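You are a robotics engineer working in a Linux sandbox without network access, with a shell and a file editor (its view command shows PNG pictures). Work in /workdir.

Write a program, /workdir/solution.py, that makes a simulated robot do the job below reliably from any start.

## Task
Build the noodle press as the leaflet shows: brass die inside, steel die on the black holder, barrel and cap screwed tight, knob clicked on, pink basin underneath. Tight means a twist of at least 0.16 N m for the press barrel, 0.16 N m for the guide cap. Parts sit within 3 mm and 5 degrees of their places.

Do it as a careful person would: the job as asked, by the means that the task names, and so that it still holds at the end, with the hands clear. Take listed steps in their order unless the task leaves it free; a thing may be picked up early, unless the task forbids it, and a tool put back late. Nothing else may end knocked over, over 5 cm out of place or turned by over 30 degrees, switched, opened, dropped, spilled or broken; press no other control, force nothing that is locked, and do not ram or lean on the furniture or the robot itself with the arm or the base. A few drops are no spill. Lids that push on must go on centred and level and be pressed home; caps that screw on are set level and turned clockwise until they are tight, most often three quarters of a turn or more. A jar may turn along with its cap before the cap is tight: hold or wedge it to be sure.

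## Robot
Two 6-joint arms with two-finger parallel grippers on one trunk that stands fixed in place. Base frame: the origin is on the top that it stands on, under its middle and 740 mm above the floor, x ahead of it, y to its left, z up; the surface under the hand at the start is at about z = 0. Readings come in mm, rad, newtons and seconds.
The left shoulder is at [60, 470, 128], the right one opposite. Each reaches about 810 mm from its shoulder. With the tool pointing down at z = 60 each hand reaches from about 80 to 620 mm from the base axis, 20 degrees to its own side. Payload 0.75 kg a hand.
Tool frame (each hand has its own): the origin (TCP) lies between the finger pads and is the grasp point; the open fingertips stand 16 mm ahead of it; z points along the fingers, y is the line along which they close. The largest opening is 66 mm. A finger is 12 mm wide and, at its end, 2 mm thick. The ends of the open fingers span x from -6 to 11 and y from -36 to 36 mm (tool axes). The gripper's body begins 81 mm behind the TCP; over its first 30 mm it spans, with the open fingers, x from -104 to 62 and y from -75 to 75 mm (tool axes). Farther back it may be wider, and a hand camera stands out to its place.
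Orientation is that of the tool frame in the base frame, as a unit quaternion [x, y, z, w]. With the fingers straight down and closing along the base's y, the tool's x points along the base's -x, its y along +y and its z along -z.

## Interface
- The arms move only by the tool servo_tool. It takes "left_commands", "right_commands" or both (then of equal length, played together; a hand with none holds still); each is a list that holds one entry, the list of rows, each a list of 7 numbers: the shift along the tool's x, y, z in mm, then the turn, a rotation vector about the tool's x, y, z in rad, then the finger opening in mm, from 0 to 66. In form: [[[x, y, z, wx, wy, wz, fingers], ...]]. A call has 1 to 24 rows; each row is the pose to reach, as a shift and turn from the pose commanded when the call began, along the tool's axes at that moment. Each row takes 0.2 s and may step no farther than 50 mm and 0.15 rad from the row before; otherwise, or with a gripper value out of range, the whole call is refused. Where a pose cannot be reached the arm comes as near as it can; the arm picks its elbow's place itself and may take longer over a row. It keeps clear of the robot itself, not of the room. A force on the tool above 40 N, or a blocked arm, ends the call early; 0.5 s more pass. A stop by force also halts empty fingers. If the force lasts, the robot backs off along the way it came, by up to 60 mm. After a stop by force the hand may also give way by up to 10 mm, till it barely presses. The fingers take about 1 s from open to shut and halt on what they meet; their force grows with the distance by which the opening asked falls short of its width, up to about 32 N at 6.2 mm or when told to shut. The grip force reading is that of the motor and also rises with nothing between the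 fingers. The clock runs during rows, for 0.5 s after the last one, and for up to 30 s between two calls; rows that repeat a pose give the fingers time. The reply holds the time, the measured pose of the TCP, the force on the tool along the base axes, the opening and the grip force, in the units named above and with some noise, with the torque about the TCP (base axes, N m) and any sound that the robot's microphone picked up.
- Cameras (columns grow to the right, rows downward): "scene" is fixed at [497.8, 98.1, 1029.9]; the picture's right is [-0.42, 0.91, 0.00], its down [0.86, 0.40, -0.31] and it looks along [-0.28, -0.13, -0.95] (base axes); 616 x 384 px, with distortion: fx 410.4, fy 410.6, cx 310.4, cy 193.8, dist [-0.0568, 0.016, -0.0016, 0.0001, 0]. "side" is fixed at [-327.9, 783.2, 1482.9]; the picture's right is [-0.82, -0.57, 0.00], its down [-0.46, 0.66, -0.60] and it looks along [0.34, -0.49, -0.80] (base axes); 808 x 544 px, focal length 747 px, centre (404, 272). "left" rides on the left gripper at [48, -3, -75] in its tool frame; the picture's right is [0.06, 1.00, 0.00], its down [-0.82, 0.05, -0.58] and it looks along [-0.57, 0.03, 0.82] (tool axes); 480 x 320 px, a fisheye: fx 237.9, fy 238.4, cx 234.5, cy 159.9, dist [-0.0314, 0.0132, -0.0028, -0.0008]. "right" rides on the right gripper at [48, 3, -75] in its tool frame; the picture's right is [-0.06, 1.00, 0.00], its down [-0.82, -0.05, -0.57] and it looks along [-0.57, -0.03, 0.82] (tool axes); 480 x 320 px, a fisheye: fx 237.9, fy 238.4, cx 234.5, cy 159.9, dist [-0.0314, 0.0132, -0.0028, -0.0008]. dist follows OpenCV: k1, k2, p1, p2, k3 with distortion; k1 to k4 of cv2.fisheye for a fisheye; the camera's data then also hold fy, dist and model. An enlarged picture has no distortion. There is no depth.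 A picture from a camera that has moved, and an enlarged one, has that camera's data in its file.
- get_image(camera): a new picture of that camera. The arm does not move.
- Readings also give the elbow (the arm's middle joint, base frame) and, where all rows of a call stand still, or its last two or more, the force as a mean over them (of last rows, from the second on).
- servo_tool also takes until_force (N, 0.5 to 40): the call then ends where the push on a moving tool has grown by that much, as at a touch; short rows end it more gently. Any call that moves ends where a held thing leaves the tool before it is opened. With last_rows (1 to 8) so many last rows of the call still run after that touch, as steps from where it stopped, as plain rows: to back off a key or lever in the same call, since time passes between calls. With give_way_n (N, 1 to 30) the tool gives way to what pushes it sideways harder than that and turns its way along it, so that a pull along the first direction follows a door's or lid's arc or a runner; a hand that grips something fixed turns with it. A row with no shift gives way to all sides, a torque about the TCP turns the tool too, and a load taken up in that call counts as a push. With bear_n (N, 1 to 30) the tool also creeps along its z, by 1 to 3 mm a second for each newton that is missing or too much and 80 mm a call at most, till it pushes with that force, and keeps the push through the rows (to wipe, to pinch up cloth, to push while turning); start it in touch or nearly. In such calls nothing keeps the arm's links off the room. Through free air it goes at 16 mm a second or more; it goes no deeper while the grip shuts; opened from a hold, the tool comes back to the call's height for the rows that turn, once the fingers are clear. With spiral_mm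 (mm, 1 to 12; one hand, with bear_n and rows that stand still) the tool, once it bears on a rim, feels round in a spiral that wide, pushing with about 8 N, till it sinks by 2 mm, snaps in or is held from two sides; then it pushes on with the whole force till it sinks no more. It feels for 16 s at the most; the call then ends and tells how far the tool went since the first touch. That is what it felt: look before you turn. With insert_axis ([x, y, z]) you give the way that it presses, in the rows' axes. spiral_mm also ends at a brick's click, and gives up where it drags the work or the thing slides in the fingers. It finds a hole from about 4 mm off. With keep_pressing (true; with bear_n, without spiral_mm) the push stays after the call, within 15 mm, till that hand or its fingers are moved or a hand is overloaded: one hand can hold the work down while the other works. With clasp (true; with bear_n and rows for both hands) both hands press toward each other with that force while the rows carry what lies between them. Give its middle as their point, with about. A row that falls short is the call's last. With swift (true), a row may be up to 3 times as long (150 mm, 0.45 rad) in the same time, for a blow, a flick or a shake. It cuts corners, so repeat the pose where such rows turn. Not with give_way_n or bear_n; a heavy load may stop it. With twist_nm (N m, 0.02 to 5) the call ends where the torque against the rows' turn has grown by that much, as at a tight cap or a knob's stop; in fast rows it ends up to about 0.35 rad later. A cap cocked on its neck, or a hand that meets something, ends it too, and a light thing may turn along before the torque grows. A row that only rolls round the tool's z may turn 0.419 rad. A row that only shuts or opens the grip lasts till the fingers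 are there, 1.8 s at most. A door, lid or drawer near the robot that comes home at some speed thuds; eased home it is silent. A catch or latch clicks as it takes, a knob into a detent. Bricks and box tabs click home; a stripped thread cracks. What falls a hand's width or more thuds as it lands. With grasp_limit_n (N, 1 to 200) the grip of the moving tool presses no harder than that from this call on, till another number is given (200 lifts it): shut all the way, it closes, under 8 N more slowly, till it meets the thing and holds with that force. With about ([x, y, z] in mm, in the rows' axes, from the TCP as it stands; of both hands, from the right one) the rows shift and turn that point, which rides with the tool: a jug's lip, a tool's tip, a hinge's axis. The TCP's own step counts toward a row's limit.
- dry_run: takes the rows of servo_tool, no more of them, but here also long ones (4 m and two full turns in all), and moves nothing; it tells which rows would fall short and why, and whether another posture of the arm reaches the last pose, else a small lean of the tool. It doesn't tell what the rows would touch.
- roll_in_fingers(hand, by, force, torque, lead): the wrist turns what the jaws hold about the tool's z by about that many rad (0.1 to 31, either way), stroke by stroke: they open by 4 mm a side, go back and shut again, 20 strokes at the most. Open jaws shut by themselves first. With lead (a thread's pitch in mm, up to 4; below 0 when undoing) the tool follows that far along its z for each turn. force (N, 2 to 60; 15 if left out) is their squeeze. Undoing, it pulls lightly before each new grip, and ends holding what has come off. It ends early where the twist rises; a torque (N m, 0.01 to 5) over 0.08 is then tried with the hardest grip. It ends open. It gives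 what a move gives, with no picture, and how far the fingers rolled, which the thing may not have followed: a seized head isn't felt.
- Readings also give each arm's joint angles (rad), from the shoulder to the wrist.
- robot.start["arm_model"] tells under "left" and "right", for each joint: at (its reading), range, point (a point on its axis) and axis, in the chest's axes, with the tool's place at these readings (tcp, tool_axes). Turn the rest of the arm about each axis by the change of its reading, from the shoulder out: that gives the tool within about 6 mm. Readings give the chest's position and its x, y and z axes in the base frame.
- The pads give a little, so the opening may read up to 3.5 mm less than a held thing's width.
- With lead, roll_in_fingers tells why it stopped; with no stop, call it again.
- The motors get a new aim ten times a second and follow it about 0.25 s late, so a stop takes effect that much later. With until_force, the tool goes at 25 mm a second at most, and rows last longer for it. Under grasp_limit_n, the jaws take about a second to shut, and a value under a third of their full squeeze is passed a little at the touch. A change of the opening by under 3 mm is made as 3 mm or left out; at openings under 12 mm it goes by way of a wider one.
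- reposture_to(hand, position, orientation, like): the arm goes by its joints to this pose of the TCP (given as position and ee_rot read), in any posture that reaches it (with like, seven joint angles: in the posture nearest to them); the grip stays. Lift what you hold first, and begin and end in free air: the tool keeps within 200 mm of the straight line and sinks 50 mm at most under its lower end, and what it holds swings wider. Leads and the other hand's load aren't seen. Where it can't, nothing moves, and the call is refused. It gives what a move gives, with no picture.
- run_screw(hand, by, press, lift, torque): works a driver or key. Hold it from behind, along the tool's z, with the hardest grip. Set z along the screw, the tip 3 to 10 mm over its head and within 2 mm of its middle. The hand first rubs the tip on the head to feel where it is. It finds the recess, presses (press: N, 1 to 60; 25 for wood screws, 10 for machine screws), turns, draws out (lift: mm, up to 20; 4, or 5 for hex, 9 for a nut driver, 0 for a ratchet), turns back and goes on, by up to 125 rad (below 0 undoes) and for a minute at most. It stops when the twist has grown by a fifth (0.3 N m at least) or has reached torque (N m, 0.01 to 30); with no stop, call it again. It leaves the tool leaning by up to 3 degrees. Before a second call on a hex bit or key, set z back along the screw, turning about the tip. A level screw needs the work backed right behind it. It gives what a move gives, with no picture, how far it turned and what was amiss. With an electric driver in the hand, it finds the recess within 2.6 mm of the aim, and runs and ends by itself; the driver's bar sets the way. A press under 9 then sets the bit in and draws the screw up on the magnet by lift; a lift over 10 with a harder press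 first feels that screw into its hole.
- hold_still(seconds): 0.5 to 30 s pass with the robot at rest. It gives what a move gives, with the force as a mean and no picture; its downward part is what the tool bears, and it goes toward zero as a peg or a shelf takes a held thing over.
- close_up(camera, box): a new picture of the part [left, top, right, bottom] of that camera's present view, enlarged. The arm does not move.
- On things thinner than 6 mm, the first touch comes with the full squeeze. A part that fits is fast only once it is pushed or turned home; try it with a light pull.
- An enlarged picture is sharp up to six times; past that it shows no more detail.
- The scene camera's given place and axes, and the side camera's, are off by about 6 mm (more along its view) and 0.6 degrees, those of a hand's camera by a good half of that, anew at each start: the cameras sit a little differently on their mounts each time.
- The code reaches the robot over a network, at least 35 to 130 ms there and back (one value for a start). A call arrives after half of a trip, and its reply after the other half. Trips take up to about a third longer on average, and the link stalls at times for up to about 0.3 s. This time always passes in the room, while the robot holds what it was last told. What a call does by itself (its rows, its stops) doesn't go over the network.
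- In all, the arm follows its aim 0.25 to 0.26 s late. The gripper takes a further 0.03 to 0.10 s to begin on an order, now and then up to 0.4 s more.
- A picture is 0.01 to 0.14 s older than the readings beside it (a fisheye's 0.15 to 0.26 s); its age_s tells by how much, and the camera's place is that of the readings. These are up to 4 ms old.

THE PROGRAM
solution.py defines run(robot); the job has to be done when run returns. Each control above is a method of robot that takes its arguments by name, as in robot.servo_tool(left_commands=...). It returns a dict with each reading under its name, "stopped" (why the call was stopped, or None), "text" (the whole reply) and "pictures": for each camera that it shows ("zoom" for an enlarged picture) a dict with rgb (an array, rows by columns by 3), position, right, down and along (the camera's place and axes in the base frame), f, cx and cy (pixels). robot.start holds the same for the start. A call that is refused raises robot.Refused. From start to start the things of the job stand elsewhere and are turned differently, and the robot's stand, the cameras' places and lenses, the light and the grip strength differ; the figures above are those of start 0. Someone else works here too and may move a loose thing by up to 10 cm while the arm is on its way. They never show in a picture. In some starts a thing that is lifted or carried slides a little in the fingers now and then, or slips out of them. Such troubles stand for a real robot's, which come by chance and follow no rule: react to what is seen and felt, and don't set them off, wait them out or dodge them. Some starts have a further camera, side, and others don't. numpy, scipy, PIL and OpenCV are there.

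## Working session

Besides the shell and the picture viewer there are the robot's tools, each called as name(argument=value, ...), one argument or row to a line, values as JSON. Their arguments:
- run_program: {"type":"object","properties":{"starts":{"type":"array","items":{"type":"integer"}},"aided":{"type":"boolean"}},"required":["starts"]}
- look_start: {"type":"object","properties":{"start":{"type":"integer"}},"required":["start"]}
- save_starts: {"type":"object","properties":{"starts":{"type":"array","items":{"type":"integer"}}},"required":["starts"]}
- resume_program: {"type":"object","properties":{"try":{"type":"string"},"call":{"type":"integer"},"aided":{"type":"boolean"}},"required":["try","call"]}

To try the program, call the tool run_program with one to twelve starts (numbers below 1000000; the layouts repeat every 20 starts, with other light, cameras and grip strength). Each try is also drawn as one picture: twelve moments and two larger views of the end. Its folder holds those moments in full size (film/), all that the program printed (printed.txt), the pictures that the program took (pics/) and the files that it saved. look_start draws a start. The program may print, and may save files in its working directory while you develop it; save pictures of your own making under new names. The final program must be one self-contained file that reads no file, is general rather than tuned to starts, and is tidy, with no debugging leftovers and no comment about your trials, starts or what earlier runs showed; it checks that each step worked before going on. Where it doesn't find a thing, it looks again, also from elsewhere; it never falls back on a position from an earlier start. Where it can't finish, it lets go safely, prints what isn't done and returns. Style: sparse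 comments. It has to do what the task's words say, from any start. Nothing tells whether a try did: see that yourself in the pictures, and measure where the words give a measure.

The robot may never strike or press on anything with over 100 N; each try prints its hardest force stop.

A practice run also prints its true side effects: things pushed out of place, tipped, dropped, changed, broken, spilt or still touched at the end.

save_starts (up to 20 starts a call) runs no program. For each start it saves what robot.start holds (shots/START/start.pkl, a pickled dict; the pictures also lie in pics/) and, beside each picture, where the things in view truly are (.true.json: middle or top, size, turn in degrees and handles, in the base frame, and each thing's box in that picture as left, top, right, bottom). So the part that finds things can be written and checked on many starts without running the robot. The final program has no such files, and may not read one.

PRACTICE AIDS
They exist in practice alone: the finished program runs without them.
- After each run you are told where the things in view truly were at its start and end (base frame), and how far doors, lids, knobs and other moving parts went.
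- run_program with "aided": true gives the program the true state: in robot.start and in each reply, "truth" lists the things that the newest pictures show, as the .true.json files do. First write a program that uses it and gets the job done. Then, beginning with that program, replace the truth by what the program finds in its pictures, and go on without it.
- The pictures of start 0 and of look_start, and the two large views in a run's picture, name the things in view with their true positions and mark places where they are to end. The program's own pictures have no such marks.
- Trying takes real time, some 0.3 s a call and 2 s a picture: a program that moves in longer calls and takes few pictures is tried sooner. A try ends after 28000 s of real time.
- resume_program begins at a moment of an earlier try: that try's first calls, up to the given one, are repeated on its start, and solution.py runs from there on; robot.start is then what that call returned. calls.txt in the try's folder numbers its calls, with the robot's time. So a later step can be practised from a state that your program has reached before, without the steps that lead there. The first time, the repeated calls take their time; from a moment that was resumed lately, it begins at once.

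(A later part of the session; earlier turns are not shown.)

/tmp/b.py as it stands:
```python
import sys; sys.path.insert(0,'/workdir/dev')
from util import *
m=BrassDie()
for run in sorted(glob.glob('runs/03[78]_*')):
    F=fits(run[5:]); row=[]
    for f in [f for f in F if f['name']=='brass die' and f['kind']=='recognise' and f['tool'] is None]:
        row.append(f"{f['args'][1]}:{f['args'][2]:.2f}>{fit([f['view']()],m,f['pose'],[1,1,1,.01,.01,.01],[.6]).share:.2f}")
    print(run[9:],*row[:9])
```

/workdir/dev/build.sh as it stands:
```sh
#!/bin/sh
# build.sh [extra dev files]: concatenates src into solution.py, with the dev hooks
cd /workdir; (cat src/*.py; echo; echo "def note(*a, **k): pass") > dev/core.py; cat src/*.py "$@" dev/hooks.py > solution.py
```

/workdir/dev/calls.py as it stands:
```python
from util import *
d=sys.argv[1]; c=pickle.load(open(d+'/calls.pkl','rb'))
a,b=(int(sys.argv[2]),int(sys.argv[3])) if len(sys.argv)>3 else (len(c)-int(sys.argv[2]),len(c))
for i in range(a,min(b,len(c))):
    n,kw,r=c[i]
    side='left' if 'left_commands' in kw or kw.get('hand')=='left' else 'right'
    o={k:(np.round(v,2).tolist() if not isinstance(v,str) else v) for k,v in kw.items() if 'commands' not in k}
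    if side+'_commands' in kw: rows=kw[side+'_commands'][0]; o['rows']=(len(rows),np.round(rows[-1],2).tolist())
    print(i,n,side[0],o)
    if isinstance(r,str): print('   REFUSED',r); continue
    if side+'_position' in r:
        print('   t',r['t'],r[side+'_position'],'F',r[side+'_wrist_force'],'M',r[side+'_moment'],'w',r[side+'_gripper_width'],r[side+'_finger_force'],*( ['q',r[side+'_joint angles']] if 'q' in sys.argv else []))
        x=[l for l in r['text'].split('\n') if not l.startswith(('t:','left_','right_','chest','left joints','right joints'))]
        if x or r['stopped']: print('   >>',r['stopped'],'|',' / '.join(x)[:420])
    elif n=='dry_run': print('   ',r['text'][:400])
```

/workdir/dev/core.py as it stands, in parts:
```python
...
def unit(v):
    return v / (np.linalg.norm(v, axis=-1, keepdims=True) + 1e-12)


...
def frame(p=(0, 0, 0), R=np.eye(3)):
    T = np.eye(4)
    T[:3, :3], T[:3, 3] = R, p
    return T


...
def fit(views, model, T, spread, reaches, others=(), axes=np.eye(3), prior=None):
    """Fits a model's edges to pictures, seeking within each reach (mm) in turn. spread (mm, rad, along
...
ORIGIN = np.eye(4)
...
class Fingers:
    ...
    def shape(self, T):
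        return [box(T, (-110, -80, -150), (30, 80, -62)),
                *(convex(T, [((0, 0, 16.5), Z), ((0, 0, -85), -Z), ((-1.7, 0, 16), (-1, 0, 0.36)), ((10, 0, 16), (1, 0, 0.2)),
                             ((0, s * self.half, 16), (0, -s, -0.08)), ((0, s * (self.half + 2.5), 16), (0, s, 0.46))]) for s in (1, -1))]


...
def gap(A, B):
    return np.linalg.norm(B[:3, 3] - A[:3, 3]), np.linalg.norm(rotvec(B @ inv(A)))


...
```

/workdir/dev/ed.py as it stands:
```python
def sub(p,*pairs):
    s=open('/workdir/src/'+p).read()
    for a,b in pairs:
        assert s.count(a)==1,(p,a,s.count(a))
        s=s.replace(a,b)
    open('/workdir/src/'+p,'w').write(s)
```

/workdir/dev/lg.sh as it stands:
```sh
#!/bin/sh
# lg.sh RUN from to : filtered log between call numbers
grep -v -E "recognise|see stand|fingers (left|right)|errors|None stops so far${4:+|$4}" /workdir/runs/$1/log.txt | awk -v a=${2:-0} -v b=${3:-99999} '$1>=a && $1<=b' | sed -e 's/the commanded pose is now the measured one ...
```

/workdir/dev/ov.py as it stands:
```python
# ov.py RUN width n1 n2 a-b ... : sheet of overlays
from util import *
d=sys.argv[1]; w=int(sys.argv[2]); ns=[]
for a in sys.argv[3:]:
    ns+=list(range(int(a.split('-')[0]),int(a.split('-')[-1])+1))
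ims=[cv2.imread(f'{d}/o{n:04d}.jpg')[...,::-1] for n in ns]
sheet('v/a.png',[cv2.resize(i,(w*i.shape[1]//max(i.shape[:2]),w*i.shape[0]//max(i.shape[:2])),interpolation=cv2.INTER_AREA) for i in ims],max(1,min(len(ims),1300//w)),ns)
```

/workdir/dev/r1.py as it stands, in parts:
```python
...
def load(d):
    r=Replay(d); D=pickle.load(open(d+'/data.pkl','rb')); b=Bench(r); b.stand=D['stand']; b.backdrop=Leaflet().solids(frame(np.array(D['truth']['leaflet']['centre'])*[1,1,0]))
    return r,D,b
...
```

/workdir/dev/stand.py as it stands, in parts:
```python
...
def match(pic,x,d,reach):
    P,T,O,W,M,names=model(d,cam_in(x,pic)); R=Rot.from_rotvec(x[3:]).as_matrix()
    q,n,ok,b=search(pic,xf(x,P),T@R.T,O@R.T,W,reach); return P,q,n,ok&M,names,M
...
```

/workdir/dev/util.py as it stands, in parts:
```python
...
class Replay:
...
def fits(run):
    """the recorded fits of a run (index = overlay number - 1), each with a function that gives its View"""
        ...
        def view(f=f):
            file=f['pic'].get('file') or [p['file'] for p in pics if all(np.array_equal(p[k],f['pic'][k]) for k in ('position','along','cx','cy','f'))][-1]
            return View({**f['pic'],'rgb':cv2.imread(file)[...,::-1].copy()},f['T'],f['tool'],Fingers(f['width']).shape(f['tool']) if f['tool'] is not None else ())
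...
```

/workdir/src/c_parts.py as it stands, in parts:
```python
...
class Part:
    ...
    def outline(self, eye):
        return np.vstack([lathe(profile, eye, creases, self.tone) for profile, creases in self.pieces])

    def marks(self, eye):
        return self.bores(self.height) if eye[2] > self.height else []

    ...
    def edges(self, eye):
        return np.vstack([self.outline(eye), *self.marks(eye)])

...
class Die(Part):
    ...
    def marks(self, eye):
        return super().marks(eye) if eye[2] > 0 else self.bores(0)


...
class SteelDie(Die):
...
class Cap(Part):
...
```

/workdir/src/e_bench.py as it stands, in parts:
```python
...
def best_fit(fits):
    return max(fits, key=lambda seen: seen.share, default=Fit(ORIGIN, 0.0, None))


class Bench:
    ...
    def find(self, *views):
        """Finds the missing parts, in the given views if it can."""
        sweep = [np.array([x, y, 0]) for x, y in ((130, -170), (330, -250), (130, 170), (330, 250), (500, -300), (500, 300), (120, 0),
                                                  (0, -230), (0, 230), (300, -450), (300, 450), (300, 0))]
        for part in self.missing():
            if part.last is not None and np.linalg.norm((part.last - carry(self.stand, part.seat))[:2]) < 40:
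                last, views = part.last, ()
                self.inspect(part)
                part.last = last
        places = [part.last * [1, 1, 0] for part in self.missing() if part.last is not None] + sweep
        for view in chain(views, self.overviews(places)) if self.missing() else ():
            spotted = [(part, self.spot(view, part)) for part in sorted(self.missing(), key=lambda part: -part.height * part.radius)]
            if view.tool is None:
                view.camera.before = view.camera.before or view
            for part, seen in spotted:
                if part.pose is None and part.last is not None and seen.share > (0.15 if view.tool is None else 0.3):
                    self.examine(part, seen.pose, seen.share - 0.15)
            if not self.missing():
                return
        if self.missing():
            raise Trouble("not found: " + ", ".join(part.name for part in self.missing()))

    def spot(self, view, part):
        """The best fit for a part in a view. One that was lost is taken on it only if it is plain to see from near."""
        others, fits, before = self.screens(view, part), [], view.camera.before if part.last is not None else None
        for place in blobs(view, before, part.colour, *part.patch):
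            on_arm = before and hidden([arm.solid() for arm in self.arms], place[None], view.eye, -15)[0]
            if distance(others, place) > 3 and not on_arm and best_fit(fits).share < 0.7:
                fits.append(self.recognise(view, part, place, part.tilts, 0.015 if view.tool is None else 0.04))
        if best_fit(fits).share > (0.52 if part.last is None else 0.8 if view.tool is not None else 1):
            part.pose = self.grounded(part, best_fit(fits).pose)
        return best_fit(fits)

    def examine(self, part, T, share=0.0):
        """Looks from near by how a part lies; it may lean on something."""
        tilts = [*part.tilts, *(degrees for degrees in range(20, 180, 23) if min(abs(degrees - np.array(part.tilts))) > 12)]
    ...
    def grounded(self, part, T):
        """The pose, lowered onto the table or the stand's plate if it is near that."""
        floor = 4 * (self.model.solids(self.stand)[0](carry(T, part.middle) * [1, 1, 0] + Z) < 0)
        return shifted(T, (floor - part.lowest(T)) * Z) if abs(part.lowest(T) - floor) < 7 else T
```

```bash
cd /workdir && awk '$1>=131 && $1<=152' runs/043_start203/log.txt | grep -v -E "sight|stops so far: 0$" | awk '{ if ($2!="recognise" || $6>0.5) print}' | sed -e 's/  */ /g' | cut -c1-150 | head -30
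```

```text
131 TRUTH {'name': 'coarse die', 'centre': [183.0, -289.0, 8.0], 'yaw': 125.0, 'tilt': 0, 'foot_top_z': [0.0, 15.0]}
136 recognise steel die 90 0.68 [ 301.47 -119.31 27.45] #127
139 recognise steel die 66 0.63 [ 301.07 -109.47 29. ] #135
139 recognise steel die 112 0.53 [ 299.5 -109.33 29.78] #137
139 PLAN steel die right 35.00 23
142 measure steel die 0.15 [-0.31 -4.41 1.8 ] [ 2.27 -0.73 -5.28] #141
142 TROUBLE the steel die is not where it should be
143 TRUTH {'name': 'coarse die', 'centre': [183.0, -289.0, 8.0], 'yaw': 125.0, 'tilt': 0, 'foot_top_z': [0.0, 15.0]}
```

```bash
cd /workdir && awk '$1>=131 && $1<=165' runs/043_start203/log.txt | grep -E "recog" | sed -e 's/  */ /g' | cut -c1-100 | awk '$1<137 || $6>0.45' | head -40; python dev/ov.py runs/043_start203 430 116 127 135
```

```text
134 recognise steel die 0 0.00 [464. 225. 7.5] #116
134 recognise steel die 180 0.00 [464. 225. 7.5] #117
134 recognise steel die 90 0.00 [442.43 192.94 21. ] #118
134 recognise steel die 90 0.00 [455.14 191.37 21. ] #119
135 recognise steel die 0 0.05 [293.48 46.96 10.56] #120
135 recognise steel die 180 0.12 [285.13 54.35 10.85] #121
135 recognise steel die 90 0.15 [312.49 102.69 24.1 ] #122
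135 recognise steel die 90 0.16 [269.93 20.61 21.51] #123
136 recognise steel die 0 0.13 [ 281. -115.17 12.27] #124
136 recognise steel die 180 0.16 [ 285.18 -112.23 10.98] #125
136 recognise steel die 90 0.17 [ 283.54 -120.98 22.43] #126
136 recognise steel die 90 0.68 [ 301.47 -119.31 27.45] #127
139 recognise steel die 66 0.63 [ 301.07 -109.47 29. ] #135
139 recognise steel die 112 0.53 [ 299.5 -109.33 29.78] #137
163 recognise steel die 0 0.57 [ 182.98 -288.07 7.34] #195
```

View /workdir/v/a.png

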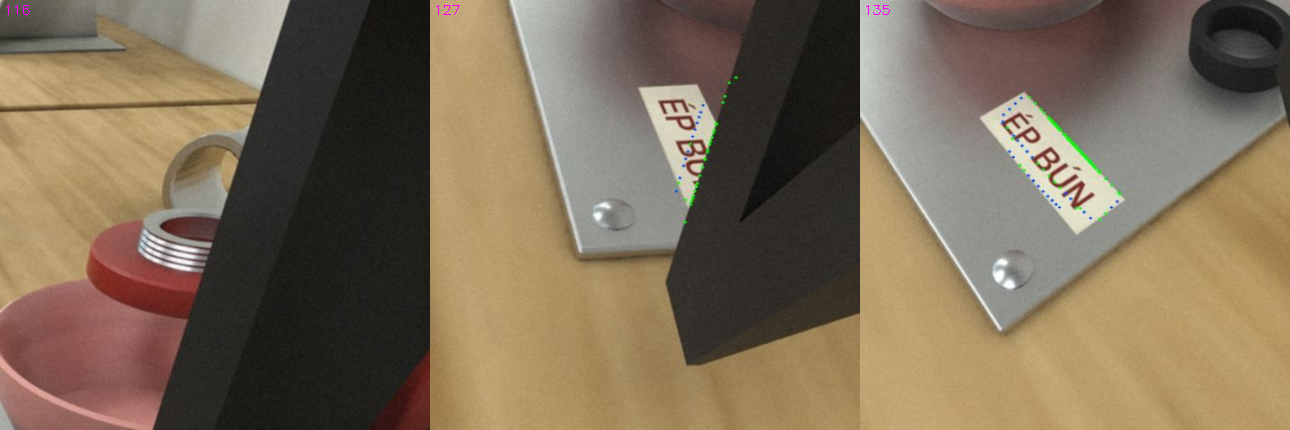

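```bash
cd /workdir && awk '$1>=143 && $1<=175' runs/043_start203/log.txt | grep -v sight | sed -e 's/  */ /g' | cut -c1-100 | awk '{k=$1; if (k!=p || $6>0.4) print; p=k}' | head -40; python dev/calls.py runs/043_start203 143 166 | grep -E "^[0-9]" | cut -c1-70
```

```text
143 TRUTH {'name': 'coarse die', 'centre': [183.0, -289.0, 8.0], 'yaw': 125.0, 'tilt': 0, 'foot_top_
146 recognise steel die 0 0.09 [ 293.95 -110.49 10.47] #142
147 recognise steel die 0 0.00 [324.01 223.37 7.5 ] #146
148 recognise steel die 0 0.08 [296.02 -14.65 11.33] #150
151 recognise steel die 0 0.38 [ 184.99 -289.59 7.57] #154
152 recognise steel die 0 0.00 [334.87 -15.4 11.5 ] #158
153 recognise steel die 0 0.00 [418.58 44.47 11.5 ] #162
154 recognise steel die 0 0.20 [398.66 -89.71 11.51] #166
155 recognise steel die 0 0.00 [418.98 -19.62 11.5 ] #170
156 recognise steel die 0 0.00 [326.15 15.84 11.5 ] #174
157 recognise steel die 0 0.00 [372.21 73.47 11.48] #178
157 recognise steel die 90 0.41 [376.88 84.12 24.98] #180
160 recognise steel die 158 0.00 [378.06 61.84 36.99] #182
163 recognise steel die 0 0.57 [ 182.98 -288.07 7.34] #195
164 recognise steel die 0 0.00 [373.61 77.18 11.47] #199
165 recognise steel die 0 0.25 [403.5 -96.6 11.47] #203
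166 recognise steel die 0 0.12 [471.84 77.16 11.57] #207
167 recognise steel die 0 0.00 [309.6 10.54 11.5 ] #211
171 recognise steel die 158 0.78 [ 178.07 -287.4 2.88] #215
171 recognise steel die 0 0.79 [ 178.08 -287.42 2.89] #216
171 PLAN steel die right 10.00 23
174 measure steel die 0.94 [ 1.53 -1.5 -3.99] [-0.02 0.82 -0. ] #228
143 get_image r {'camera': 'scene'}
144 servo_tool r {'rows': (8, [10.82, 10.73, -46.56, 0.0, -0.0, 0.0, 6
145 get_image r {'camera': 'right'}
146 close_up r {'camera': 'right', 'box': [157.7, 0.0, 275.28, 117.58]
147 close_up r {'camera': 'right', 'box': [356.52, 98.93, 436.52, 178.
148 close_up r {'camera': 'right', 'box': [256.5, 39.57, 351.08, 134.1
149 servo_tool r {'rows': (18, [245.21, -187.64, -181.86, 0.42, -0.53,
150 get_image r {'camera': 'scene'}
151 close_up r {'camera': 'scene', 'box': [353.91, 207.9, 456.58, 271.
152 close_up r {'camera': 'scene', 'box': [268.41, 153.63, 371.07, 217
153 close_up r {'camera': 'scene', 'box': [240.05, 111.66, 342.72, 175
154 close_up r {'camera': 'scene', 'box': [279.69, 128.68, 382.35, 192
155 close_up r {'camera': 'scene', 'box': [267.09, 113.62, 369.76, 177
156 close_up r {'camera': 'scene', 'box': [241.53, 155.83, 344.2, 219.
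157 close_up r {'camera': 'scene', 'box': [225.23, 124.72, 327.89, 188
158 servo_tool l {'rows': (19, [-50.77, -304.63, 191.93, 0.12, -0.18, 
159 get_image r {'camera': 'left'}
160 close_up r {'camera': 'left', 'box': [159.99, 30.21, 295.02, 165.2
161 servo_tool l {'rows': (19, [212.67, 160.68, -247.32, -0.12, 0.18, 
162 get_image r {'camera': 'side'}
163 close_up r {'camera': 'side', 'box': [334.5, 118.17, 469.16, 208.8
164 close_up r {'camera': 'side', 'box': [355.82, 269.14, 490.49, 359.
165 close_up r {'camera': 'side', 'box': [303.45, 224.92, 438.12, 315.
```

```bash
cd /workdir && cat > /tmp/e.py <<'E'
import sys; sys.path.insert(0,'/workdir/dev')
from ed import sub
sub('c_parts.py',('''        return np.vstack([self.outline(eye), *self.marks(eye)])''','''        grazing = abs(unit(eye - self.middle)[2]) < 0.25
        return np.vstack([self.outline(eye), *([] if grazing else self.marks(eye))])'''))
sub('e_bench.py',('''            for part, seen in spotted:
                if part.pose is None and part.last is not None and seen.share > (0.15 if view.tool is None else 0.3):
                    self.examine(part, seen.pose, seen.share - 0.15)
''','''            for part, fits in spotted:
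                for seen in fits[:3] if part.last is not None else ():
                    if part.pose is None and seen.share > (0.2 if view.tool is None else 0.35):
                        self.examine(part, seen.pose, seen.share - 0.15)
'''),
('''        """The best fit for a part in a view. One that was lost is taken on it only if it is plain to see from near."""''',
'''        """Fits for a part in a view, the likeliest first. A lost part is taken on them only if it is plain to see from near."""'''),
('''            part.pose = self.grounded(part, best_fit(fits).pose)
        return best_fit(fits)

    def examine''','''            part.pose = self.grounded(part, best_fit(fits).pose)
        last = ORIGIN if part.last is None else frame(part.last)
        return sorted(fits, key=lambda seen: gap(seen.pose, last)[0] / 2000 - seen.share)

    def examine'''))
E
python /tmp/e.py; sh dev/build.sh; python /tmp/b.py | head -8; cat > /tmp/a.py <<'E'
import sys; sys.path.insert(0,'/workdir/dev')
from util import *
for run,ns,m in (('042_start140',(143,163,164),Cap()),('043_start203',(127,135,137,180,154,195),SteelDie())):
    F=fits(run)
    for n in ns: f=F[n-1]; print(run,n,fit([f['view']()],m,f['pose'],[1,1,1,.01,.01,.01],[.6]).share)
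E
python /tmp/a.py
```

```text
start47 0:0.87>0.85 180:0.30>0.41 90:0.27>0.39
start50 0:0.82>0.82 180:0.61>0.61 90:0.18>0.25
start52 0:0.75>0.73 180:0.27>0.41 90:0.28>0.27
start54 0:0.74>0.75 180:0.59>0.59 90:0.18>0.25
start57 0:0.80>0.79 180:0.24>0.34 90:0.27>0.35
start78 0:0.81>0.77 180:0.63>0.60 90:0.25>0.30
start100 0:0.84>0.85 180:0.69>0.71 90:0.20>0.17
start101 0:0.88>0.77 180:0.74>0.51 90:0.31>0.33
042_start140 143 0.46818387489687796
042_start140 163 0.39132747470469853
042_start140 164 0.3715874010703293
043_start203 127 0.6915490789719148
043_start203 135 0.5414607963269474
043_start203 137 0.531720278809854
043_start203 180 0.45813907707255647
043_start203 154 0.3792478811612313
043_start203 195 0.5711909971535323
```

```bash
cd /workdir && sed -i 's/seen.share > (0.2 if view.tool is None else 0.35)/seen.share > (0.2 if view.tool is None else 0.42)/' src/e_bench.py && sh dev/build.sh
```

```text
(no output)
```

run_program(
  starts=[205,212,213,214,215,216,217,218,219,225,227,223],
  aided=true,
)

```text
start 205: the program ran to its end; ended at 791 s after 634 calls; force stops 0; side effects: none; picture: runs/044_start205/film.png
truly, at the start (base frame, mm): noodle basin middle [1.0, 266.0, 24.0], turned -147.0 degrees; fine die middle [173.0, -392.0, 8.0], turned -178.0 degrees; coarse die middle [107.0, -188.0, 8.0], turned 178.0 degrees; press plunger middle [350.0, -274.0, 63.0], turned -6.0 degrees; press barrel middle [300.0, 342.0, 27.0], turned 145.0 degrees; guide cap middle [217.0, -282.0, 11.0], turned 105.0 degrees; wooden knob middle [126.0, -314.0, 18.0], turned -72.0 degrees; leaflet middle [479.0, 91.0, 133.0], turned -90.0 degrees
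truly, at the end (base frame, mm): noodle basin middle [217.0, 12.0, 28.0], turned -84.0 degrees; fine die middle [216.0, 9.0, 96.0], turned 134.0 degrees; coarse die middle [253.0, -98.0, 21.0], turned 120.0 degrees; press plunger middle [217.0, 11.0, 166.0], turned 90.0 degrees; press barrel middle [217.0, 10.0, 128.0], turned 49.0 degrees; guide cap middle [217.0, 10.0, 168.0], turned 1.0 degrees; wooden knob middle [217.0, 11.0, 230.0], turned -122.0 degrees
123 the basin doesn't sit right
408 the cap slipped out of the fingers
The press is built.

start 212: the program ran to its end; ended at 703 s after 532 calls; force stops 0; side effects: none; picture: runs/044_start212/film.png
truly, at the start (base frame, mm): noodle basin middle [153.0, 157.0, 24.0], turned -6.0 degrees; fine die middle [236.0, -210.0, 8.0], turned -85.0 degrees; coarse die middle [229.0, -345.0, 8.0], turned 179.0 degrees; press plunger middle [383.0, -193.0, 63.0], turned -115.0 degrees; press barrel middle [378.0, 204.0, 27.0], turned 43.0 degrees; guide cap middle [402.0, -370.0, 11.0], turned 2.0 degrees; wooden knob middle [166.0, -208.0, 18.0], turned -165.0 degrees; leaflet middle [565.0, 8.0, 133.0], turned -91.0 degrees
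truly, at the end (base frame, mm): noodle basin middle [318.0, 10.0, 28.0], turned 18.0 degrees; fine die middle [317.0, 10.0, 96.0], turned -10.0 degrees; coarse die middle [352.0, -97.0, 21.0], turned -120.0 degrees; press plunger middle [318.0, 10.0, 166.0], turned -85.0 degrees; press barrel middle [317.0, 10.0, 128.0], turned 38.0 degrees; guide cap middle [317.0, 10.0, 168.0], turned -81.0 degrees; wooden knob middle [318.0, 10.0, 230.0], turned 176.0 degrees
The press is built.

start 213: the program ran to its end; ended at 679 s after 493 calls; force stops 0; side effects: none; picture: runs/044_start213/film.png
truly, at the start (base frame, mm): noodle basin middle [207.0, 296.0, 24.0], turned 96.0 degrees; fine die middle [206.0, -297.0, 8.0], turned -12.0 degrees; coarse die middle [255.0, -146.0, 8.0], turned -9.0 degrees; press plunger middle [336.0, -145.0, 63.0], turned -116.0 degrees; press barrel middle [377.0, 286.0, 27.0], turned -173.0 degrees; guide cap middle [485.0, -289.0, 11.0], turned 138.0 degrees; wooden knob middle [310.0, -262.0, 18.0], turned 44.0 degrees; leaflet middle [568.0, 41.0, 133.0], turned -94.0 degrees
truly, at the end (base frame, mm): noodle basin middle [317.0, 59.0, 28.0], turned 95.0 degrees; fine die middle [316.0, 59.0, 96.0], turned 50.0 degrees; coarse die middle [352.0, -47.0, 21.0], turned 50.0 degrees; press plunger middle [317.0, 60.0, 166.0], turned -115.0 degrees; press barrel middle [317.0, 60.0, 128.0], turned 40.0 degrees; guide cap middle [317.0, 60.0, 168.0], turned 159.0 degrees; wooden knob middle [317.0, 60.0, 230.0], turned -45.0 degrees
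The press is built.

start 214: the program ran to its end; ended at 723 s after 523 calls; force stops 0; side effects: none; picture: runs/044_start214/film.png
truly, at the start (base frame, mm): noodle basin middle [227.0, 203.0, 24.0], turned 167.0 degrees; fine die middle [169.0, -135.0, 8.0], turned -157.0 degrees; coarse die middle [242.0, -331.0, 8.0], turned -80.0 degrees; press plunger middle [73.0, -218.0, 63.0], turned -85.0 degrees; press barrel middle [350.0, 347.0, 27.0], turned -22.0 degrees; guide cap middle [327.0, -220.0, 11.0], turned 21.0 degrees; wooden knob middle [355.0, -352.0, 18.0], turned 176.0 degrees; leaflet middle [561.0, 1.0, 133.0], turned -87.0 degrees
truly, at the end (base frame, mm): noodle basin middle [319.0, 60.0, 28.0], turned 171.0 degrees; fine die middle [317.0, 59.0, 96.0], turned 160.0 degrees; coarse die middle [353.0, -48.0, 21.0], turned -30.0 degrees; press plunger middle [317.0, 59.0, 166.0], turned -129.0 degrees; press barrel middle [317.0, 60.0, 128.0], turned 34.0 degrees; guide cap middle [317.0, 60.0, 168.0], turned -118.0 degrees; wooden knob middle [317.0, 59.0, 230.0], turned 16.0 degrees
156 the brass die is not where it should be
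The press is built.

start 215: the program ran to its end; ended at 720 s after 527 calls; force stops 0; side effects: none; picture: runs/044_start215/film.png
truly, at the start (base frame, mm): noodle basin middle [239.0, 304.0, 24.0], turned -121.0 degrees; fine die middle [399.0, -220.0, 8.0], turned 36.0 degrees; coarse die middle [440.0, -311.0, 8.0], turned -56.0 degrees; press plunger middle [224.0, -173.0, 63.0], turned -15.0 degrees; press barrel middle [401.0, 301.0, 27.0], turned -20.0 degrees; guide cap middle [493.0, -215.0, 11.0], turned -6.0 degrees; wooden knob middle [186.0, -275.0, 18.0], turned -128.0 degrees; leaflet middle [613.0, 111.0, 133.0], turned -84.0 degrees
truly, at the end (base frame, mm): noodle basin middle [368.0, 9.0, 28.0], turned -113.0 degrees; coarse die middle [403.0, -97.0, 21.0], turned 20.0 degrees; press plunger middle [367.0, 11.0, 166.0], turned -45.0 degrees; press barrel middle [367.0, 10.0, 128.0], turned 40.0 degrees; guide cap middle [367.0, 10.0, 168.0], turned -21.0 degrees; wooden knob middle [367.0, 11.0, 230.0], turned 113.0 degrees
68 the basin is not where it should be
The press is built.

start 216: the program ran to its end; ended at 741 s after 529 calls; force stops 0; side effects: none; picture: runs/044_start216/film.png
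truly, at the start (base frame, mm): noodle basin middle [172.0, 161.0, 24.0], turned -28.0 degrees; fine die middle [289.0, -358.0, 8.0], turned 155.0 degrees; coarse die middle [140.0, -156.0, 8.0], turned 152.0 degrees; press plunger middle [126.0, -297.0, 63.0], turned 73.0 degrees; press barrel middle [365.0, 278.0, 27.0], turned 88.0 degrees; guide cap middle [343.0, -222.0, 11.0], turned 24.0 degrees; wooden knob middle [219.0, -243.0, 18.0], turned -8.0 degrees; leaflet middle [513.0, -29.0, 133.0], turned -88.0 degrees
truly, at the end (base frame, mm): noodle basin middle [266.0, 11.0, 28.0], turned -20.0 degrees; fine die middle [267.0, 11.0, 96.0], turned -91.0 degrees; coarse die middle [303.0, -97.0, 21.0], turned 82.0 degrees; press plunger middle [268.0, 10.0, 166.0], turned 2.0 degrees; press barrel middle [267.0, 10.0, 128.0], turned -45.0 degrees; guide cap middle [267.0, 10.0, 168.0], turned 108.0 degrees; wooden knob middle [268.0, 10.0, 230.0], turned 10.0 degrees
484 the knob is not where it should be
The press is built.

start 217: the program ran to its end; ended at 720 s after 562 calls; force stops 0; side effects: np bowl is still touched; picture: runs/044_start217/film.png
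truly, at the start (base frame, mm): noodle basin middle [113.0, 184.0, 24.0], turned -47.0 degrees; fine die middle [424.0, -176.0, 8.0], turned 42.0 degrees; coarse die middle [304.0, -361.0, 8.0], turned 133.0 degrees; press plunger middle [488.0, -277.0, 63.0], turned 30.0 degrees; press barrel middle [346.0, 255.0, 27.0], turned -91.0 degrees; guide cap middle [299.0, -177.0, 11.0], turned 2.0 degrees; wooden knob middle [146.0, -130.0, 18.0], turned 122.0 degrees; leaflet middle [581.0, 42.0, 133.0], turned -91.0 degrees
truly, at the end (base frame, mm): noodle basin middle [295.0, 14.0, 61.0], turned -26.0 degrees; fine die middle [316.0, 59.0, 96.0], turned 101.0 degrees; coarse die middle [353.0, -48.0, 21.0], turned -157.0 degrees; press plunger middle [318.0, 60.0, 166.0], turned 112.0 degrees; press barrel middle [317.0, 60.0, 128.0], turned 60.0 degrees; guide cap middle [317.0, 60.0, 168.0], turned -23.0 degrees; wooden knob middle [318.0, 60.0, 230.0], turned 21.0 degrees; leaflet middle [581.0, 42.0, 133.0], turned -91.0 degrees
532 the right arm has no clear way
536 the right arm has no clear way
540 the right arm has no clear way
544 the right arm has no clear way
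548 the right arm has no clear way
552 the right arm has no clear way
556 the right arm has no clear way
560 the right arm has no clear way
Stopped: the right arm has no clear way
Not done: basin

start 218: the program ran to its end; ended at 791 s after 561 calls; force stops 0; side effects: none; picture: runs/044_start218/film.png
truly, at the start (base frame, mm): noodle basin middle [44.0, 263.0, 24.0], turned 27.0 degrees; fine die middle [114.0, -103.0, 8.0], turned -86.0 degrees; coarse die middle [27.0, -122.0, 8.0], turned -170.0 degrees; press plunger middle [275.0, -178.0, 63.0], turned 42.0 degrees; press barrel middle [256.0, 228.0, 27.0], turned 105.0 degrees; guide cap middle [228.0, -371.0, 11.0], turned -125.0 degrees; wooden knob middle [50.0, -252.0, 18.0], turned 44.0 degrees; leaflet middle [432.0, 110.0, 133.0], turned -90.0 degrees
truly, at the end (base frame, mm): noodle basin middle [167.0, 60.0, 28.0], turned 75.0 degrees; fine die middle [167.0, 60.0, 96.0], turned -80.0 degrees; coarse die middle [201.0, -48.0, 21.0], turned 120.0 degrees; press plunger middle [168.0, 61.0, 166.0], turned 111.0 degrees; press barrel middle [167.0, 60.0, 128.0], turned 49.0 degrees; guide cap middle [167.0, 60.0, 168.0], turned 156.0 degrees; wooden knob middle [168.0, 61.0, 230.0], turned 14.0 degrees; leaflet middle [432.0, 110.0, 133.0], turned -90.0 degrees
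152 the brass die is not where it should be
The press is built.

start 219: the program ran to its end; ended at 664 s after 470 calls; force stops 0; side effects: none; picture: runs/044_start219/film.png
truly, at the start (base frame, mm): noodle basin middle [222.0, 179.0, 24.0], turned 13.0 degrees; fine die middle [415.0, -243.0, 8.0], turned -147.0 degrees; coarse die middle [290.0, -287.0, 8.0], turned 138.0 degrees; press plunger middle [511.0, -353.0, 63.0], turned 85.0 degrees; press barrel middle [465.0, 286.0, 27.0], turned -76.0 degrees; guide cap middle [304.0, -191.0, 11.0], turned 124.0 degrees; wooden knob middle [346.0, -391.0, 18.0], turned -2.0 degrees; leaflet middle [561.0, -5.0, 133.0], turned -89.0 degrees
truly, at the end (base frame, mm): noodle basin middle [317.0, 10.0, 28.0], turned 39.0 degrees; fine die middle [317.0, 11.0, 96.0], turned -90.0 degrees; coarse die middle [353.0, -98.0, 21.0], turned -170.0 degrees; press plunger middle [317.0, 10.0, 166.0], turned 156.0 degrees; press barrel middle [317.0, 10.0, 128.0], turned 40.0 degrees; guide cap middle [317.0, 10.0, 168.0], turned 2.0 degrees; wooden knob middle [317.0, 10.0, 230.0], turned 78.0 degrees
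The press is built.

start 225: the program ran to its end; ended at 152 s after 91 calls; force stops 0; side effects: none; picture: runs/044_start225/film.png
truly, at the start (base frame, mm): noodle basin middle [1.0, 266.0, 24.0], turned -147.0 degrees; fine die middle [173.0, -392.0, 8.0], turned -178.0 degrees; coarse die middle [107.0, -188.0, 8.0], turned 178.0 degrees; press plunger middle [350.0, -274.0, 63.0], turned -6.0 degrees; press barrel middle [300.0, 342.0, 27.0], turned 145.0 degrees; guide cap middle [217.0, -282.0, 11.0], turned 105.0 degrees; wooden knob middle [126.0, -314.0, 18.0], turned -72.0 degrees; leaflet middle [479.0, 91.0, 133.0], turned -90.0 degrees
truly, at the end (base frame, mm): noodle basin middle [-87.0, 299.0, 24.0], turned -153.0 degrees; fine die middle [173.0, -392.0, 8.0], turned -178.0 degrees; coarse die middle [107.0, -188.0, 8.0], turned 178.0 degrees; press plunger middle [350.0, -274.0, 63.0], turned -6.0 degrees; press barrel middle [300.0, 342.0, 27.0], turned 145.0 degrees; guide cap middle [217.0, -282.0, 11.0], turned 105.0 degrees; wooden knob middle [126.0, -314.0, 18.0], turned -72.0 degrees
72 the basin is not where it should be
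76 no way to bring the basin to its place
81 no way to bring the basin to its place
86 no way to bring the basin to its place
87 no way to bring the basin to its place
88 no way to bring the basin to its place
89 no way to bring the basin to its place
90 no way to bring the basin to its place
Stopped: no way to bring the basin to its place
Not done: basin, steel die, brass die, barrel, plunger, cap, knob

start 227: the program ran to its end; ended at 456 s after 279 calls; force stops 0; side effects: none; picture: runs/044_start227/film.png
truly, at the start (base frame, mm): noodle basin middle [124.0, 254.0, 24.0], turned -155.0 degrees; fine die middle [266.0, -282.0, 8.0], turned -153.0 degrees; coarse die middle [281.0, -207.0, 8.0], turned -124.0 degrees; press plunger middle [244.0, -424.0, 63.0], turned 75.0 degrees; press barrel middle [297.0, 237.0, 27.0], turned 83.0 degrees; guide cap middle [-27.0, -192.0, 11.0], turned -117.0 degrees; wooden knob middle [458.0, -292.0, 18.0], turned 67.0 degrees; leaflet middle [483.0, 33.0, 133.0], turned -91.0 degrees
truly, at the end (base frame, mm): noodle basin middle [218.0, 10.0, 28.0], turned -113.0 degrees; fine die middle [218.0, 11.0, 96.0], turned -66.0 degrees; coarse die middle [253.0, -97.0, 21.0], turned -60.0 degrees; press plunger middle [244.0, -424.0, 63.0], turned 75.0 degrees; press barrel middle [297.0, 237.0, 27.0], turned 83.0 degrees; guide cap middle [-27.0, -192.0, 11.0], turned -117.0 degrees; wooden knob middle [458.0, -292.0, 18.0], turned 67.0 degrees
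74 the basin is not where it should be
125 the steel die is not where it should be
175 the brass die slipped out of the fingers
213 no way to bring the barrel to its place
214 no way to bring the barrel to its place
225 no way to bring the barrel to its place
236 no way to bring the barrel to its place
247 no way to bring the barrel to its place
258 no way to bring the barrel to its place
268 no way to bring the barrel to its place
278 no way to bring the barrel to its place
Stopped: no way to bring the barrel to its place
Not done: barrel, plunger, cap, knob

start 223: the program ran to its end; ended at 692 s after 529 calls; force stops 0; side effects: none; picture: runs/044_start223/film.png
truly, at the start (base frame, mm): noodle basin middle [257.0, 274.0, 24.0], turned -112.0 degrees; fine die middle [447.0, -363.0, 8.0], turned -8.0 degrees; coarse die middle [202.0, -220.0, 8.0], turned 125.0 degrees; press plunger middle [529.0, -301.0, 63.0], turned -102.0 degrees; press barrel middle [532.0, 310.0, 27.0], turned 44.0 degrees; guide cap middle [451.0, -181.0, 11.0], turned -101.0 degrees; wooden knob middle [286.0, -318.0, 18.0], turned -149.0 degrees; leaflet middle [613.0, 20.0, 133.0], turned -89.0 degrees
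truly, at the end (base frame, mm): noodle basin middle [367.0, 10.0, 28.0], turned -116.0 degrees; fine die middle [367.0, 10.0, 96.0], turned 50.0 degrees; coarse die middle [402.0, -99.0, 21.0], turned 130.0 degrees; press plunger middle [366.0, 10.0, 166.0], turned -63.0 degrees; press barrel middle [367.0, 10.0, 128.0], turned 58.0 degrees; guide cap middle [367.0, 10.0, 168.0], turned -128.0 degrees; wooden knob middle [366.0, 10.0, 230.0], turned -174.0 degrees
The press is built.
```

```bash
cd /workdir; grep -E "inspect basin|basin'" runs/044_start217/log.txt | cut -c1-140 | head -8; W=150 sh dev/lg.sh 044_start217 485 535 "XX" | sed -e 's/  */ /g' | tail -34
```

```text
115 inspect basin [ 0.67  2.7  -0.47] 0.11
119 inspect basin [ 0.63  2.34 -0.15] 0.32
124 inspect basin [ 0.16  2.1  -0.34] 0.36
125 TRUTH {'name': 'noodle basin', 'centre': [317.0, 62.0, 28.0], 'yaw': -24.0, 'tilt': 0, 'foot_top_z': [4.0, 51.0]}
494 inspect basin [ 3.01  7.72 -0.31] 2.04
499 inspect basin [-0.44 -2.07 -0.89] 1.39
505 inspect basin [ 1.99 -1.94  0.97] 0.63
509 inspect basin [-0.52 -1.21 -1.61] 1.60
488 DONE knob
489 TRUTH {'name': 'wooden knob', 'centre': [318.0, 60.0, 230.0], 'yaw': 21.0, 'tilt': 0, 'foot_top_z': [212.0, 248.0]}
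493 sight 0.86 [-1.12 1.16 -0.36] [ 0.24 0.24 -0.03] 1 #188
494 measure basin 0.27 [2.97 5.22 0.04] [-1.96 -0.58 -0. ] #189
494 inspect basin [ 3.01 7.72 -0.31] 2.04
498 sight 0.83 [0.52 0.65 0.71] [ 0.18 -0.15 0.19] 1 #190
499 measure basin 0.29 [-0.55 -3.89 -0.54] [ 1.37 -0.26 0. ] #191
499 inspect basin [-0.44 -2.07 -0.89] 1.39
504 sight 0.82 [-0.3 0.67 -0.01] [0.2 0.09 0.03] 1 #192
505 measure basin 0.28 [ 1.92 -1.83 0.97] [ 0.53 0.34 -0. ] #193
505 inspect basin [ 1.99 -1.94 0.97] 0.63
508 sight 0.92 [-0.23 0.54 0.05] [-0.06 0.04 0.37] 1 #194
509 measure basin 0.21 [-0.64 -0.9 -1.6 ] [ 1.49 0.58 -0. ] #195
509 inspect basin [-0.52 -1.21 -1.61] 1.60
515 PLAN basin right 42.90 6
520 measure basin 0.88 [ 0.35 0.1 -0.02] [ 0.27 0.44 -0. ] #209
523 measure basin 0.80 [-0.19 0.47 -0.04] [ 0.49 0.09 -0. ] #210
526 measure basin 0.85 [0.88 0.28 0.64] [ 0.58 0.04 -0. ] #211
527 gripped 4.10 33.10 [-0.68 0.56 -1.02]
530 measure basin 0.85 [ 0.25 -2.71 0.14] [ 0.67 0.77 -0. ] #212
530 TROUBLE the right arm has no clear way
531 TRUTH {'name': 'noodle basin', 'centre': [301.0, 38.0, 42.0], 'yaw': -26.0, 'tilt': 0, 'foot_top_z': [18.0, 66.0]}
533 measure basin 0.81 [ 0.63 -0.63 0.15] [-1.22 -0.91 0.01] #213
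534 TROUBLE the right arm has no clear way
535 TRUTH {'name': 'noodle basin', 'centre': [301.0, 37.0, 49.0], 'yaw': -26.0, 'tilt': 1, 'foot_top_z': [24.0, 73.0]}
```

```bash
cd /workdir && awk '$1>=40 && $1<=82' runs/044_start225/log.txt | grep -E "basin|stand \[|TROUBLE|SHIFT|errors" | sed -e 's/  */ /g' | cut -c1-130 | awk '$2!="recognise" || $5>0.5'; echo; awk '$1>=0 && $1<=236' runs/044_start227/log.txt | grep -E "barrel|stand \[|TROUBLE|SHIFT|errors|leaflet" | sed -e 's/  */ /g' | cut -c1-130 | awk '$2!="recognise" || $5>0.5'
```

```text
41 errors right [-0.43 -0.79 0.53 0.5 -1.43 1.78] [-1.31 0.34 -0.28 -0.45 0.23 -0.16]
41 errors left [ 0.2 0.47 -0.44 -0.14 -0.04 0.61] [ 1.11 -0.32 0.02 0.2 -0.34 -0.02]
41 stand [222.4 9.06 0. ]
51 recognise basin 0 0.97 [ 6.25 264.84 21.9 ] #16
66 PLAN basin left 34.09 21
70 measure basin 0.14 [-13.26 -11.93 -1.97] [-0.13 -0.22 0. ] #63
70 TROUBLE the basin is not where it should be
71 TRUTH {'name': 'noodle basin', 'centre': [-87.0, 299.0, 24.0], 'yaw': -153.0, 'tilt': 0, 'foot_top_z': [0.0, 47.0]}
74 recognise basin 0 0.98 [-82.62 300.06 23.14] #64
74 TROUBLE no way to bring the basin to its place
75 TRUTH {'name': 'noodle basin', 'centre': [-87.0, 299.0, 24.0], 'yaw': -153.0, 'tilt': 0, 'foot_top_z': [0.0, 47.0]}
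79 recognise basin 158 1.00 [-81.93 299.13 23.29] #65
79 recognise basin 0 1.00 [-81.93 299.13 23.29] #66
79 TROUBLE no way to bring the basin to its place
80 TRUTH {'name': 'noodle basin', 'centre': [-87.0, 299.0, 24.0], 'yaw': -153.0, 'tilt': 0, 'foot_top_z': [0.0, 47.0]}

42 errors right [-1.56 -0.22 -0.38 4.6 -0.26 -0.74] [ 2.48 0.33 -0.1 -0.03 -0.13 0.02]
42 errors left [-0.76 -0.91 1.47 1.99 -3.49 -1.64] [-3.13 0.43 -1.11 0.21 0.41 0.23]
42 stand [223.73 14.88 0. ]
48 leaflet 0.34 [487.73 36.88 0. ] 0.00
60 recognise barrel 93 0.55 [318.54 74.24 31.21] #42
72 TROUBLE the basin is not where it should be
119 SHIFT steel die left [ 180. -220. 0.] 0.00
123 TROUBLE the steel die is not where it should be
173 TROUBLE the brass die slipped out of the fingers
211 TROUBLE no way to bring the barrel to its place
212 TRUTH {'name': 'press barrel', 'centre': [297.0, 237.0, 27.0], 'yaw': 83.0, 'tilt': 93, 'foot_top_z': [-4.0, 57.0]}
212 TROUBLE no way to bring the barrel to its place
213 TRUTH {'name': 'press barrel', 'centre': [297.0, 237.0, 27.0], 'yaw': 83.0, 'tilt': 93, 'foot_top_z': [-4.0, 57.0]}
223 TROUBLE no way to bring the barrel to its place
224 TRUTH {'name': 'press barrel', 'centre': [297.0, 237.0, 27.0], 'yaw': 83.0, 'tilt': 93, 'foot_top_z': [-4.0, 57.0]}
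234 TROUBLE no way to bring the barrel to its place
235 TRUTH {'name': 'press barrel', 'centre': [297.0, 237.0, 27.0], 'yaw': 83.0, 'tilt': 93, 'foot_top_z': [-4.0, 57.0]}
```

```bash
cd /workdir && python dev/ov.py runs/044_start217 320 189 191 193 195 && cp v/a.png v/a1.png && python dev/ov.py runs/044_start227 430 42 && cp v/a.png v/a2.png && python - <<'E'
import cv2,numpy as np
a,b=cv2.imread('/workdir/v/a1.png'),cv2.imread('/workdir/v/a2.png')
c=cv2.imread('/workdir/runs/044_start227/pics/000_scene.png')
h=max(b.shape[0],c.shape[0]); b=np.hstack([cv2.copyMakeBorder(i,0,h-i.shape[0],0,0,0) for i in (b,c)])
w=max(a.shape[1],b.shape[1]); cv2.imwrite('/workdir/v/a.png',np.vstack([cv2.copyMakeBorder(i,0,0,0,w-i.shape[1],0) for i in (a,b)]))
E
grep "recognise barrel" runs/044_start227/log.txt | head -12 | cut -c1-90
```

```text
56 recognise barrel 93 0.46 [308.69 240.72  27.19] #26
56 recognise barrel 93 0.35 [304.13 240.02  27.09] #27
56 recognise barrel 0 0.29 [301.41 222.46  42.45] #28
56 recognise barrel 180 0.30 [302.11 221.67  42.46] #29
57 recognise barrel 93 0.00 [ 232.57 -414.29   27.16] #30
57 recognise barrel 93 0.10 [ 258.57 -414.51   27.15] #31
57 recognise barrel 0 0.18 [ 249.19 -420.62   42.51] #32
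57 recognise barrel 180 0.20 [ 257.39 -401.76   42.52] #33
58 recognise barrel 93 0.23 [ 282.38 -225.02   27.27] #34
58 recognise barrel 93 0.18 [ 283.72 -225.8    27.23] #35
58 recognise barrel 0 0.19 [ 285.93 -204.86   42.49] #36
58 recognise barrel 180 0.20 [ 292.25 -198.4    42.47] #37
```

View /workdir/v/a.png

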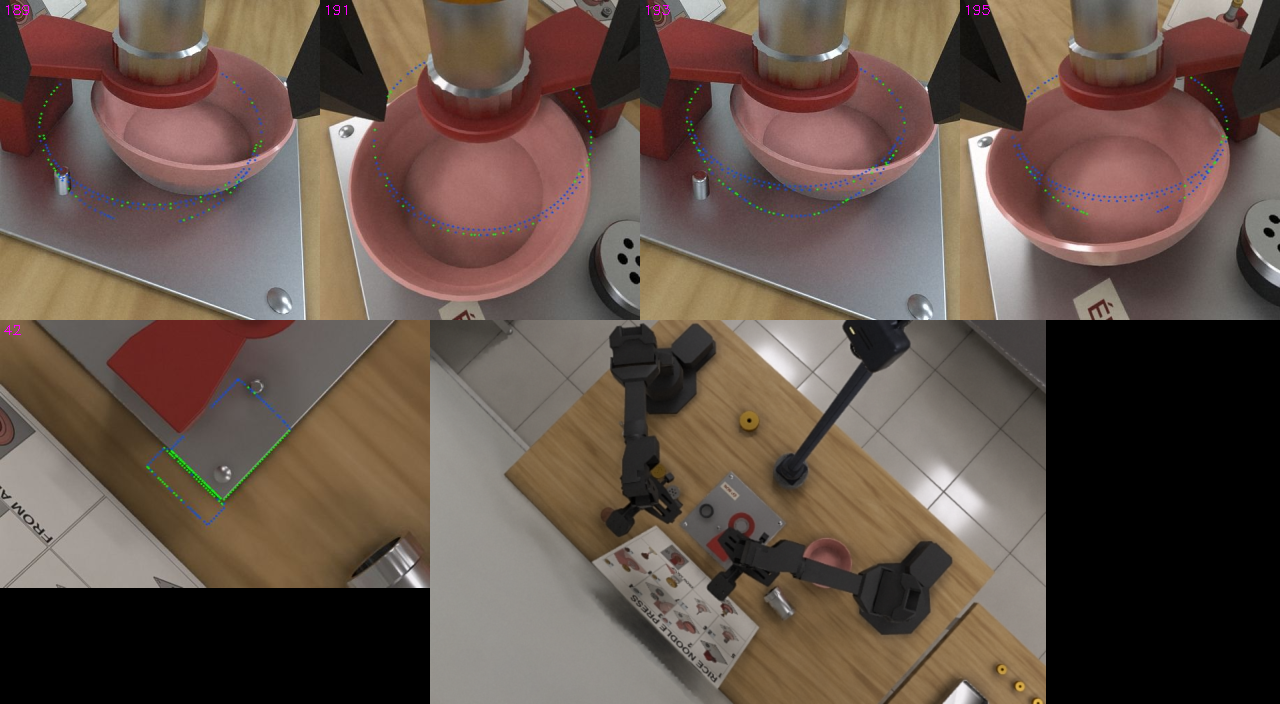

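```bash
cd /workdir && cat > /tmp/a.py <<'E'
import pickle,sys
L=pickle.load(open(f'/workdir/runs/{sys.argv[1]}/calls.pkl','rb')); p=None
for i,(n,kw,r) in enumerate(L):
    if not isinstance(r,dict): continue
    c=[t['centre'] for t in r.get('truth',[]) if sys.argv[2] in t['name']]
    if c and c!=p and i>=int(sys.argv[3]): print(i,n,c,r.get('left_position'),r.get('right_position'),r.get('t'))
    p=c or p
E
python /tmp/a.py 044_start217 basin 120 | head; grep -E "PLAN|DONE" runs/044_start217/log.txt | tr '\n' ';'
cat > /tmp/b.py <<'E'
import sys; sys.path.insert(0,'/workdir/dev')
from util import *
import re,collections
N=dict(zip(("basin", "steel die", "brass die", "barrel", "plunger", "cap", "knob"), ("noodle basin", "coarse die", "fine die", "press barrel", "press plunger", "guide cap", "wooden knob")))
T=collections.defaultdict(list);Fa=collections.defaultdict(list)
for run in sorted(glob.glob('runs/04[34]_*')):
    L=pickle.load(open(run+'/calls.pkl','rb')); tr={t['name']:t['centre'] for t in L[0][2]['truth']}; best={}
    for l in open(run+'/log.txt'):
        if 'PLAN' in l or 'SHIFT' in l: break
        m=re.match(r'(\d+) recognise (.*) (\d+) ([\d.]+) \[(.*)\]',l)
        if m and N[m[2]] in tr:
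            p=np.array(m[5].split(),float); ok=np.linalg.norm((p-tr[N[m[2]]])[:2])<25
            k=(m[2],ok,int(m[1])); best[k]=max(best.get(k,0),float(m[4]))
    for (n,ok,c),s in best.items(): (T if ok else Fa)[n].append(s)
for n in N: print(n,'true',np.sort(T[n])[:8],len(T[n]),'false',np.sort(Fa[n])[::-1][:5])
E
python /tmp/b.py; python dev/ov.py runs/044_start227 640 26 27
```

```text
155 get_image [[316.0, 60.0, 28.0]] None None None
156 close_up [[307.0, 49.0, 28.0]] None None None
157 close_up [[298.0, 39.0, 28.0]] None None None
527 servo_tool [[299.0, 37.0, 28.0]] [297.9, 445.0, 298.7] [282.1, -23.2, 50.5] 700.4
528 servo_tool [[301.0, 38.0, 42.0]] [297.5, 444.8, 298.7] [283.8, -22.9, 65.0] 701.9
534 servo_tool [[301.0, 37.0, 49.0]] [297.5, 444.8, 298.7] [283.9, -23.2, 72.7] 704.4
538 servo_tool [[301.0, 35.0, 53.0]] [297.5, 444.8, 298.8] [283.6, -25.2, 79.8] 706.6
542 servo_tool [[300.0, 31.0, 55.0]] [297.5, 444.8, 298.8] [282.2, -28.8, 83.3] 708.9
546 servo_tool [[298.0, 27.0, 56.0]] [297.5, 444.7, 298.8] [280.8, -32.0, 85.9] 711.1
550 servo_tool [[297.0, 24.0, 57.0]] [297.5, 444.7, 298.9] [279.8, -35.0, 88.4] 713.4
62 PLAN basin left 17.00 31;124 DONE basin;125 PLAN steel die right 10.00 28;157 DONE steel die;158 PLAN brass die right 15.00 47;195 DONE brass die;196 PLAN barrel left 75.00 74;286 DONE barrel;287 PLAN plunger right 35.00 67;333 DONE plunger;334 PLAN cap right 30.00 41;443 DONE cap;444 PLAN knob right 35.00 40;488 DONE knob;515 PLAN basin right 42.90 6;basin true [0.88 0.92 0.95 0.96 0.97 0.97 1.   1.  ] 24 false []
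steel die true [0.   0.35 0.36 0.36 0.37 0.38 0.38 0.39] 35 false [0.66 0.49 0.48 0.47 0.44]
brass die true [0.31 0.52 0.7  0.72 0.75 0.75 0.77 0.78] 26 false []
barrel true [0.46 0.62 0.63 0.64 0.65 0.66 0.66 0.7 ] 24 false [0.55 0.43 0.4  0.39 0.38]
plunger true [0.08 0.69 0.72 0.76 0.79 0.8  0.81 0.81] 25 false [0.58 0.57 0.53 0.52 0.5 ]
cap true [0.6  0.62 0.65 0.67 0.68 0.68 0.68 0.7 ] 24 false [0.37 0.33 0.31 0.31 0.29]
knob true [0.53 0.54 0.55 0.56 0.56 0.57 0.58 0.59] 29 false [0 0 0 0 0]
```

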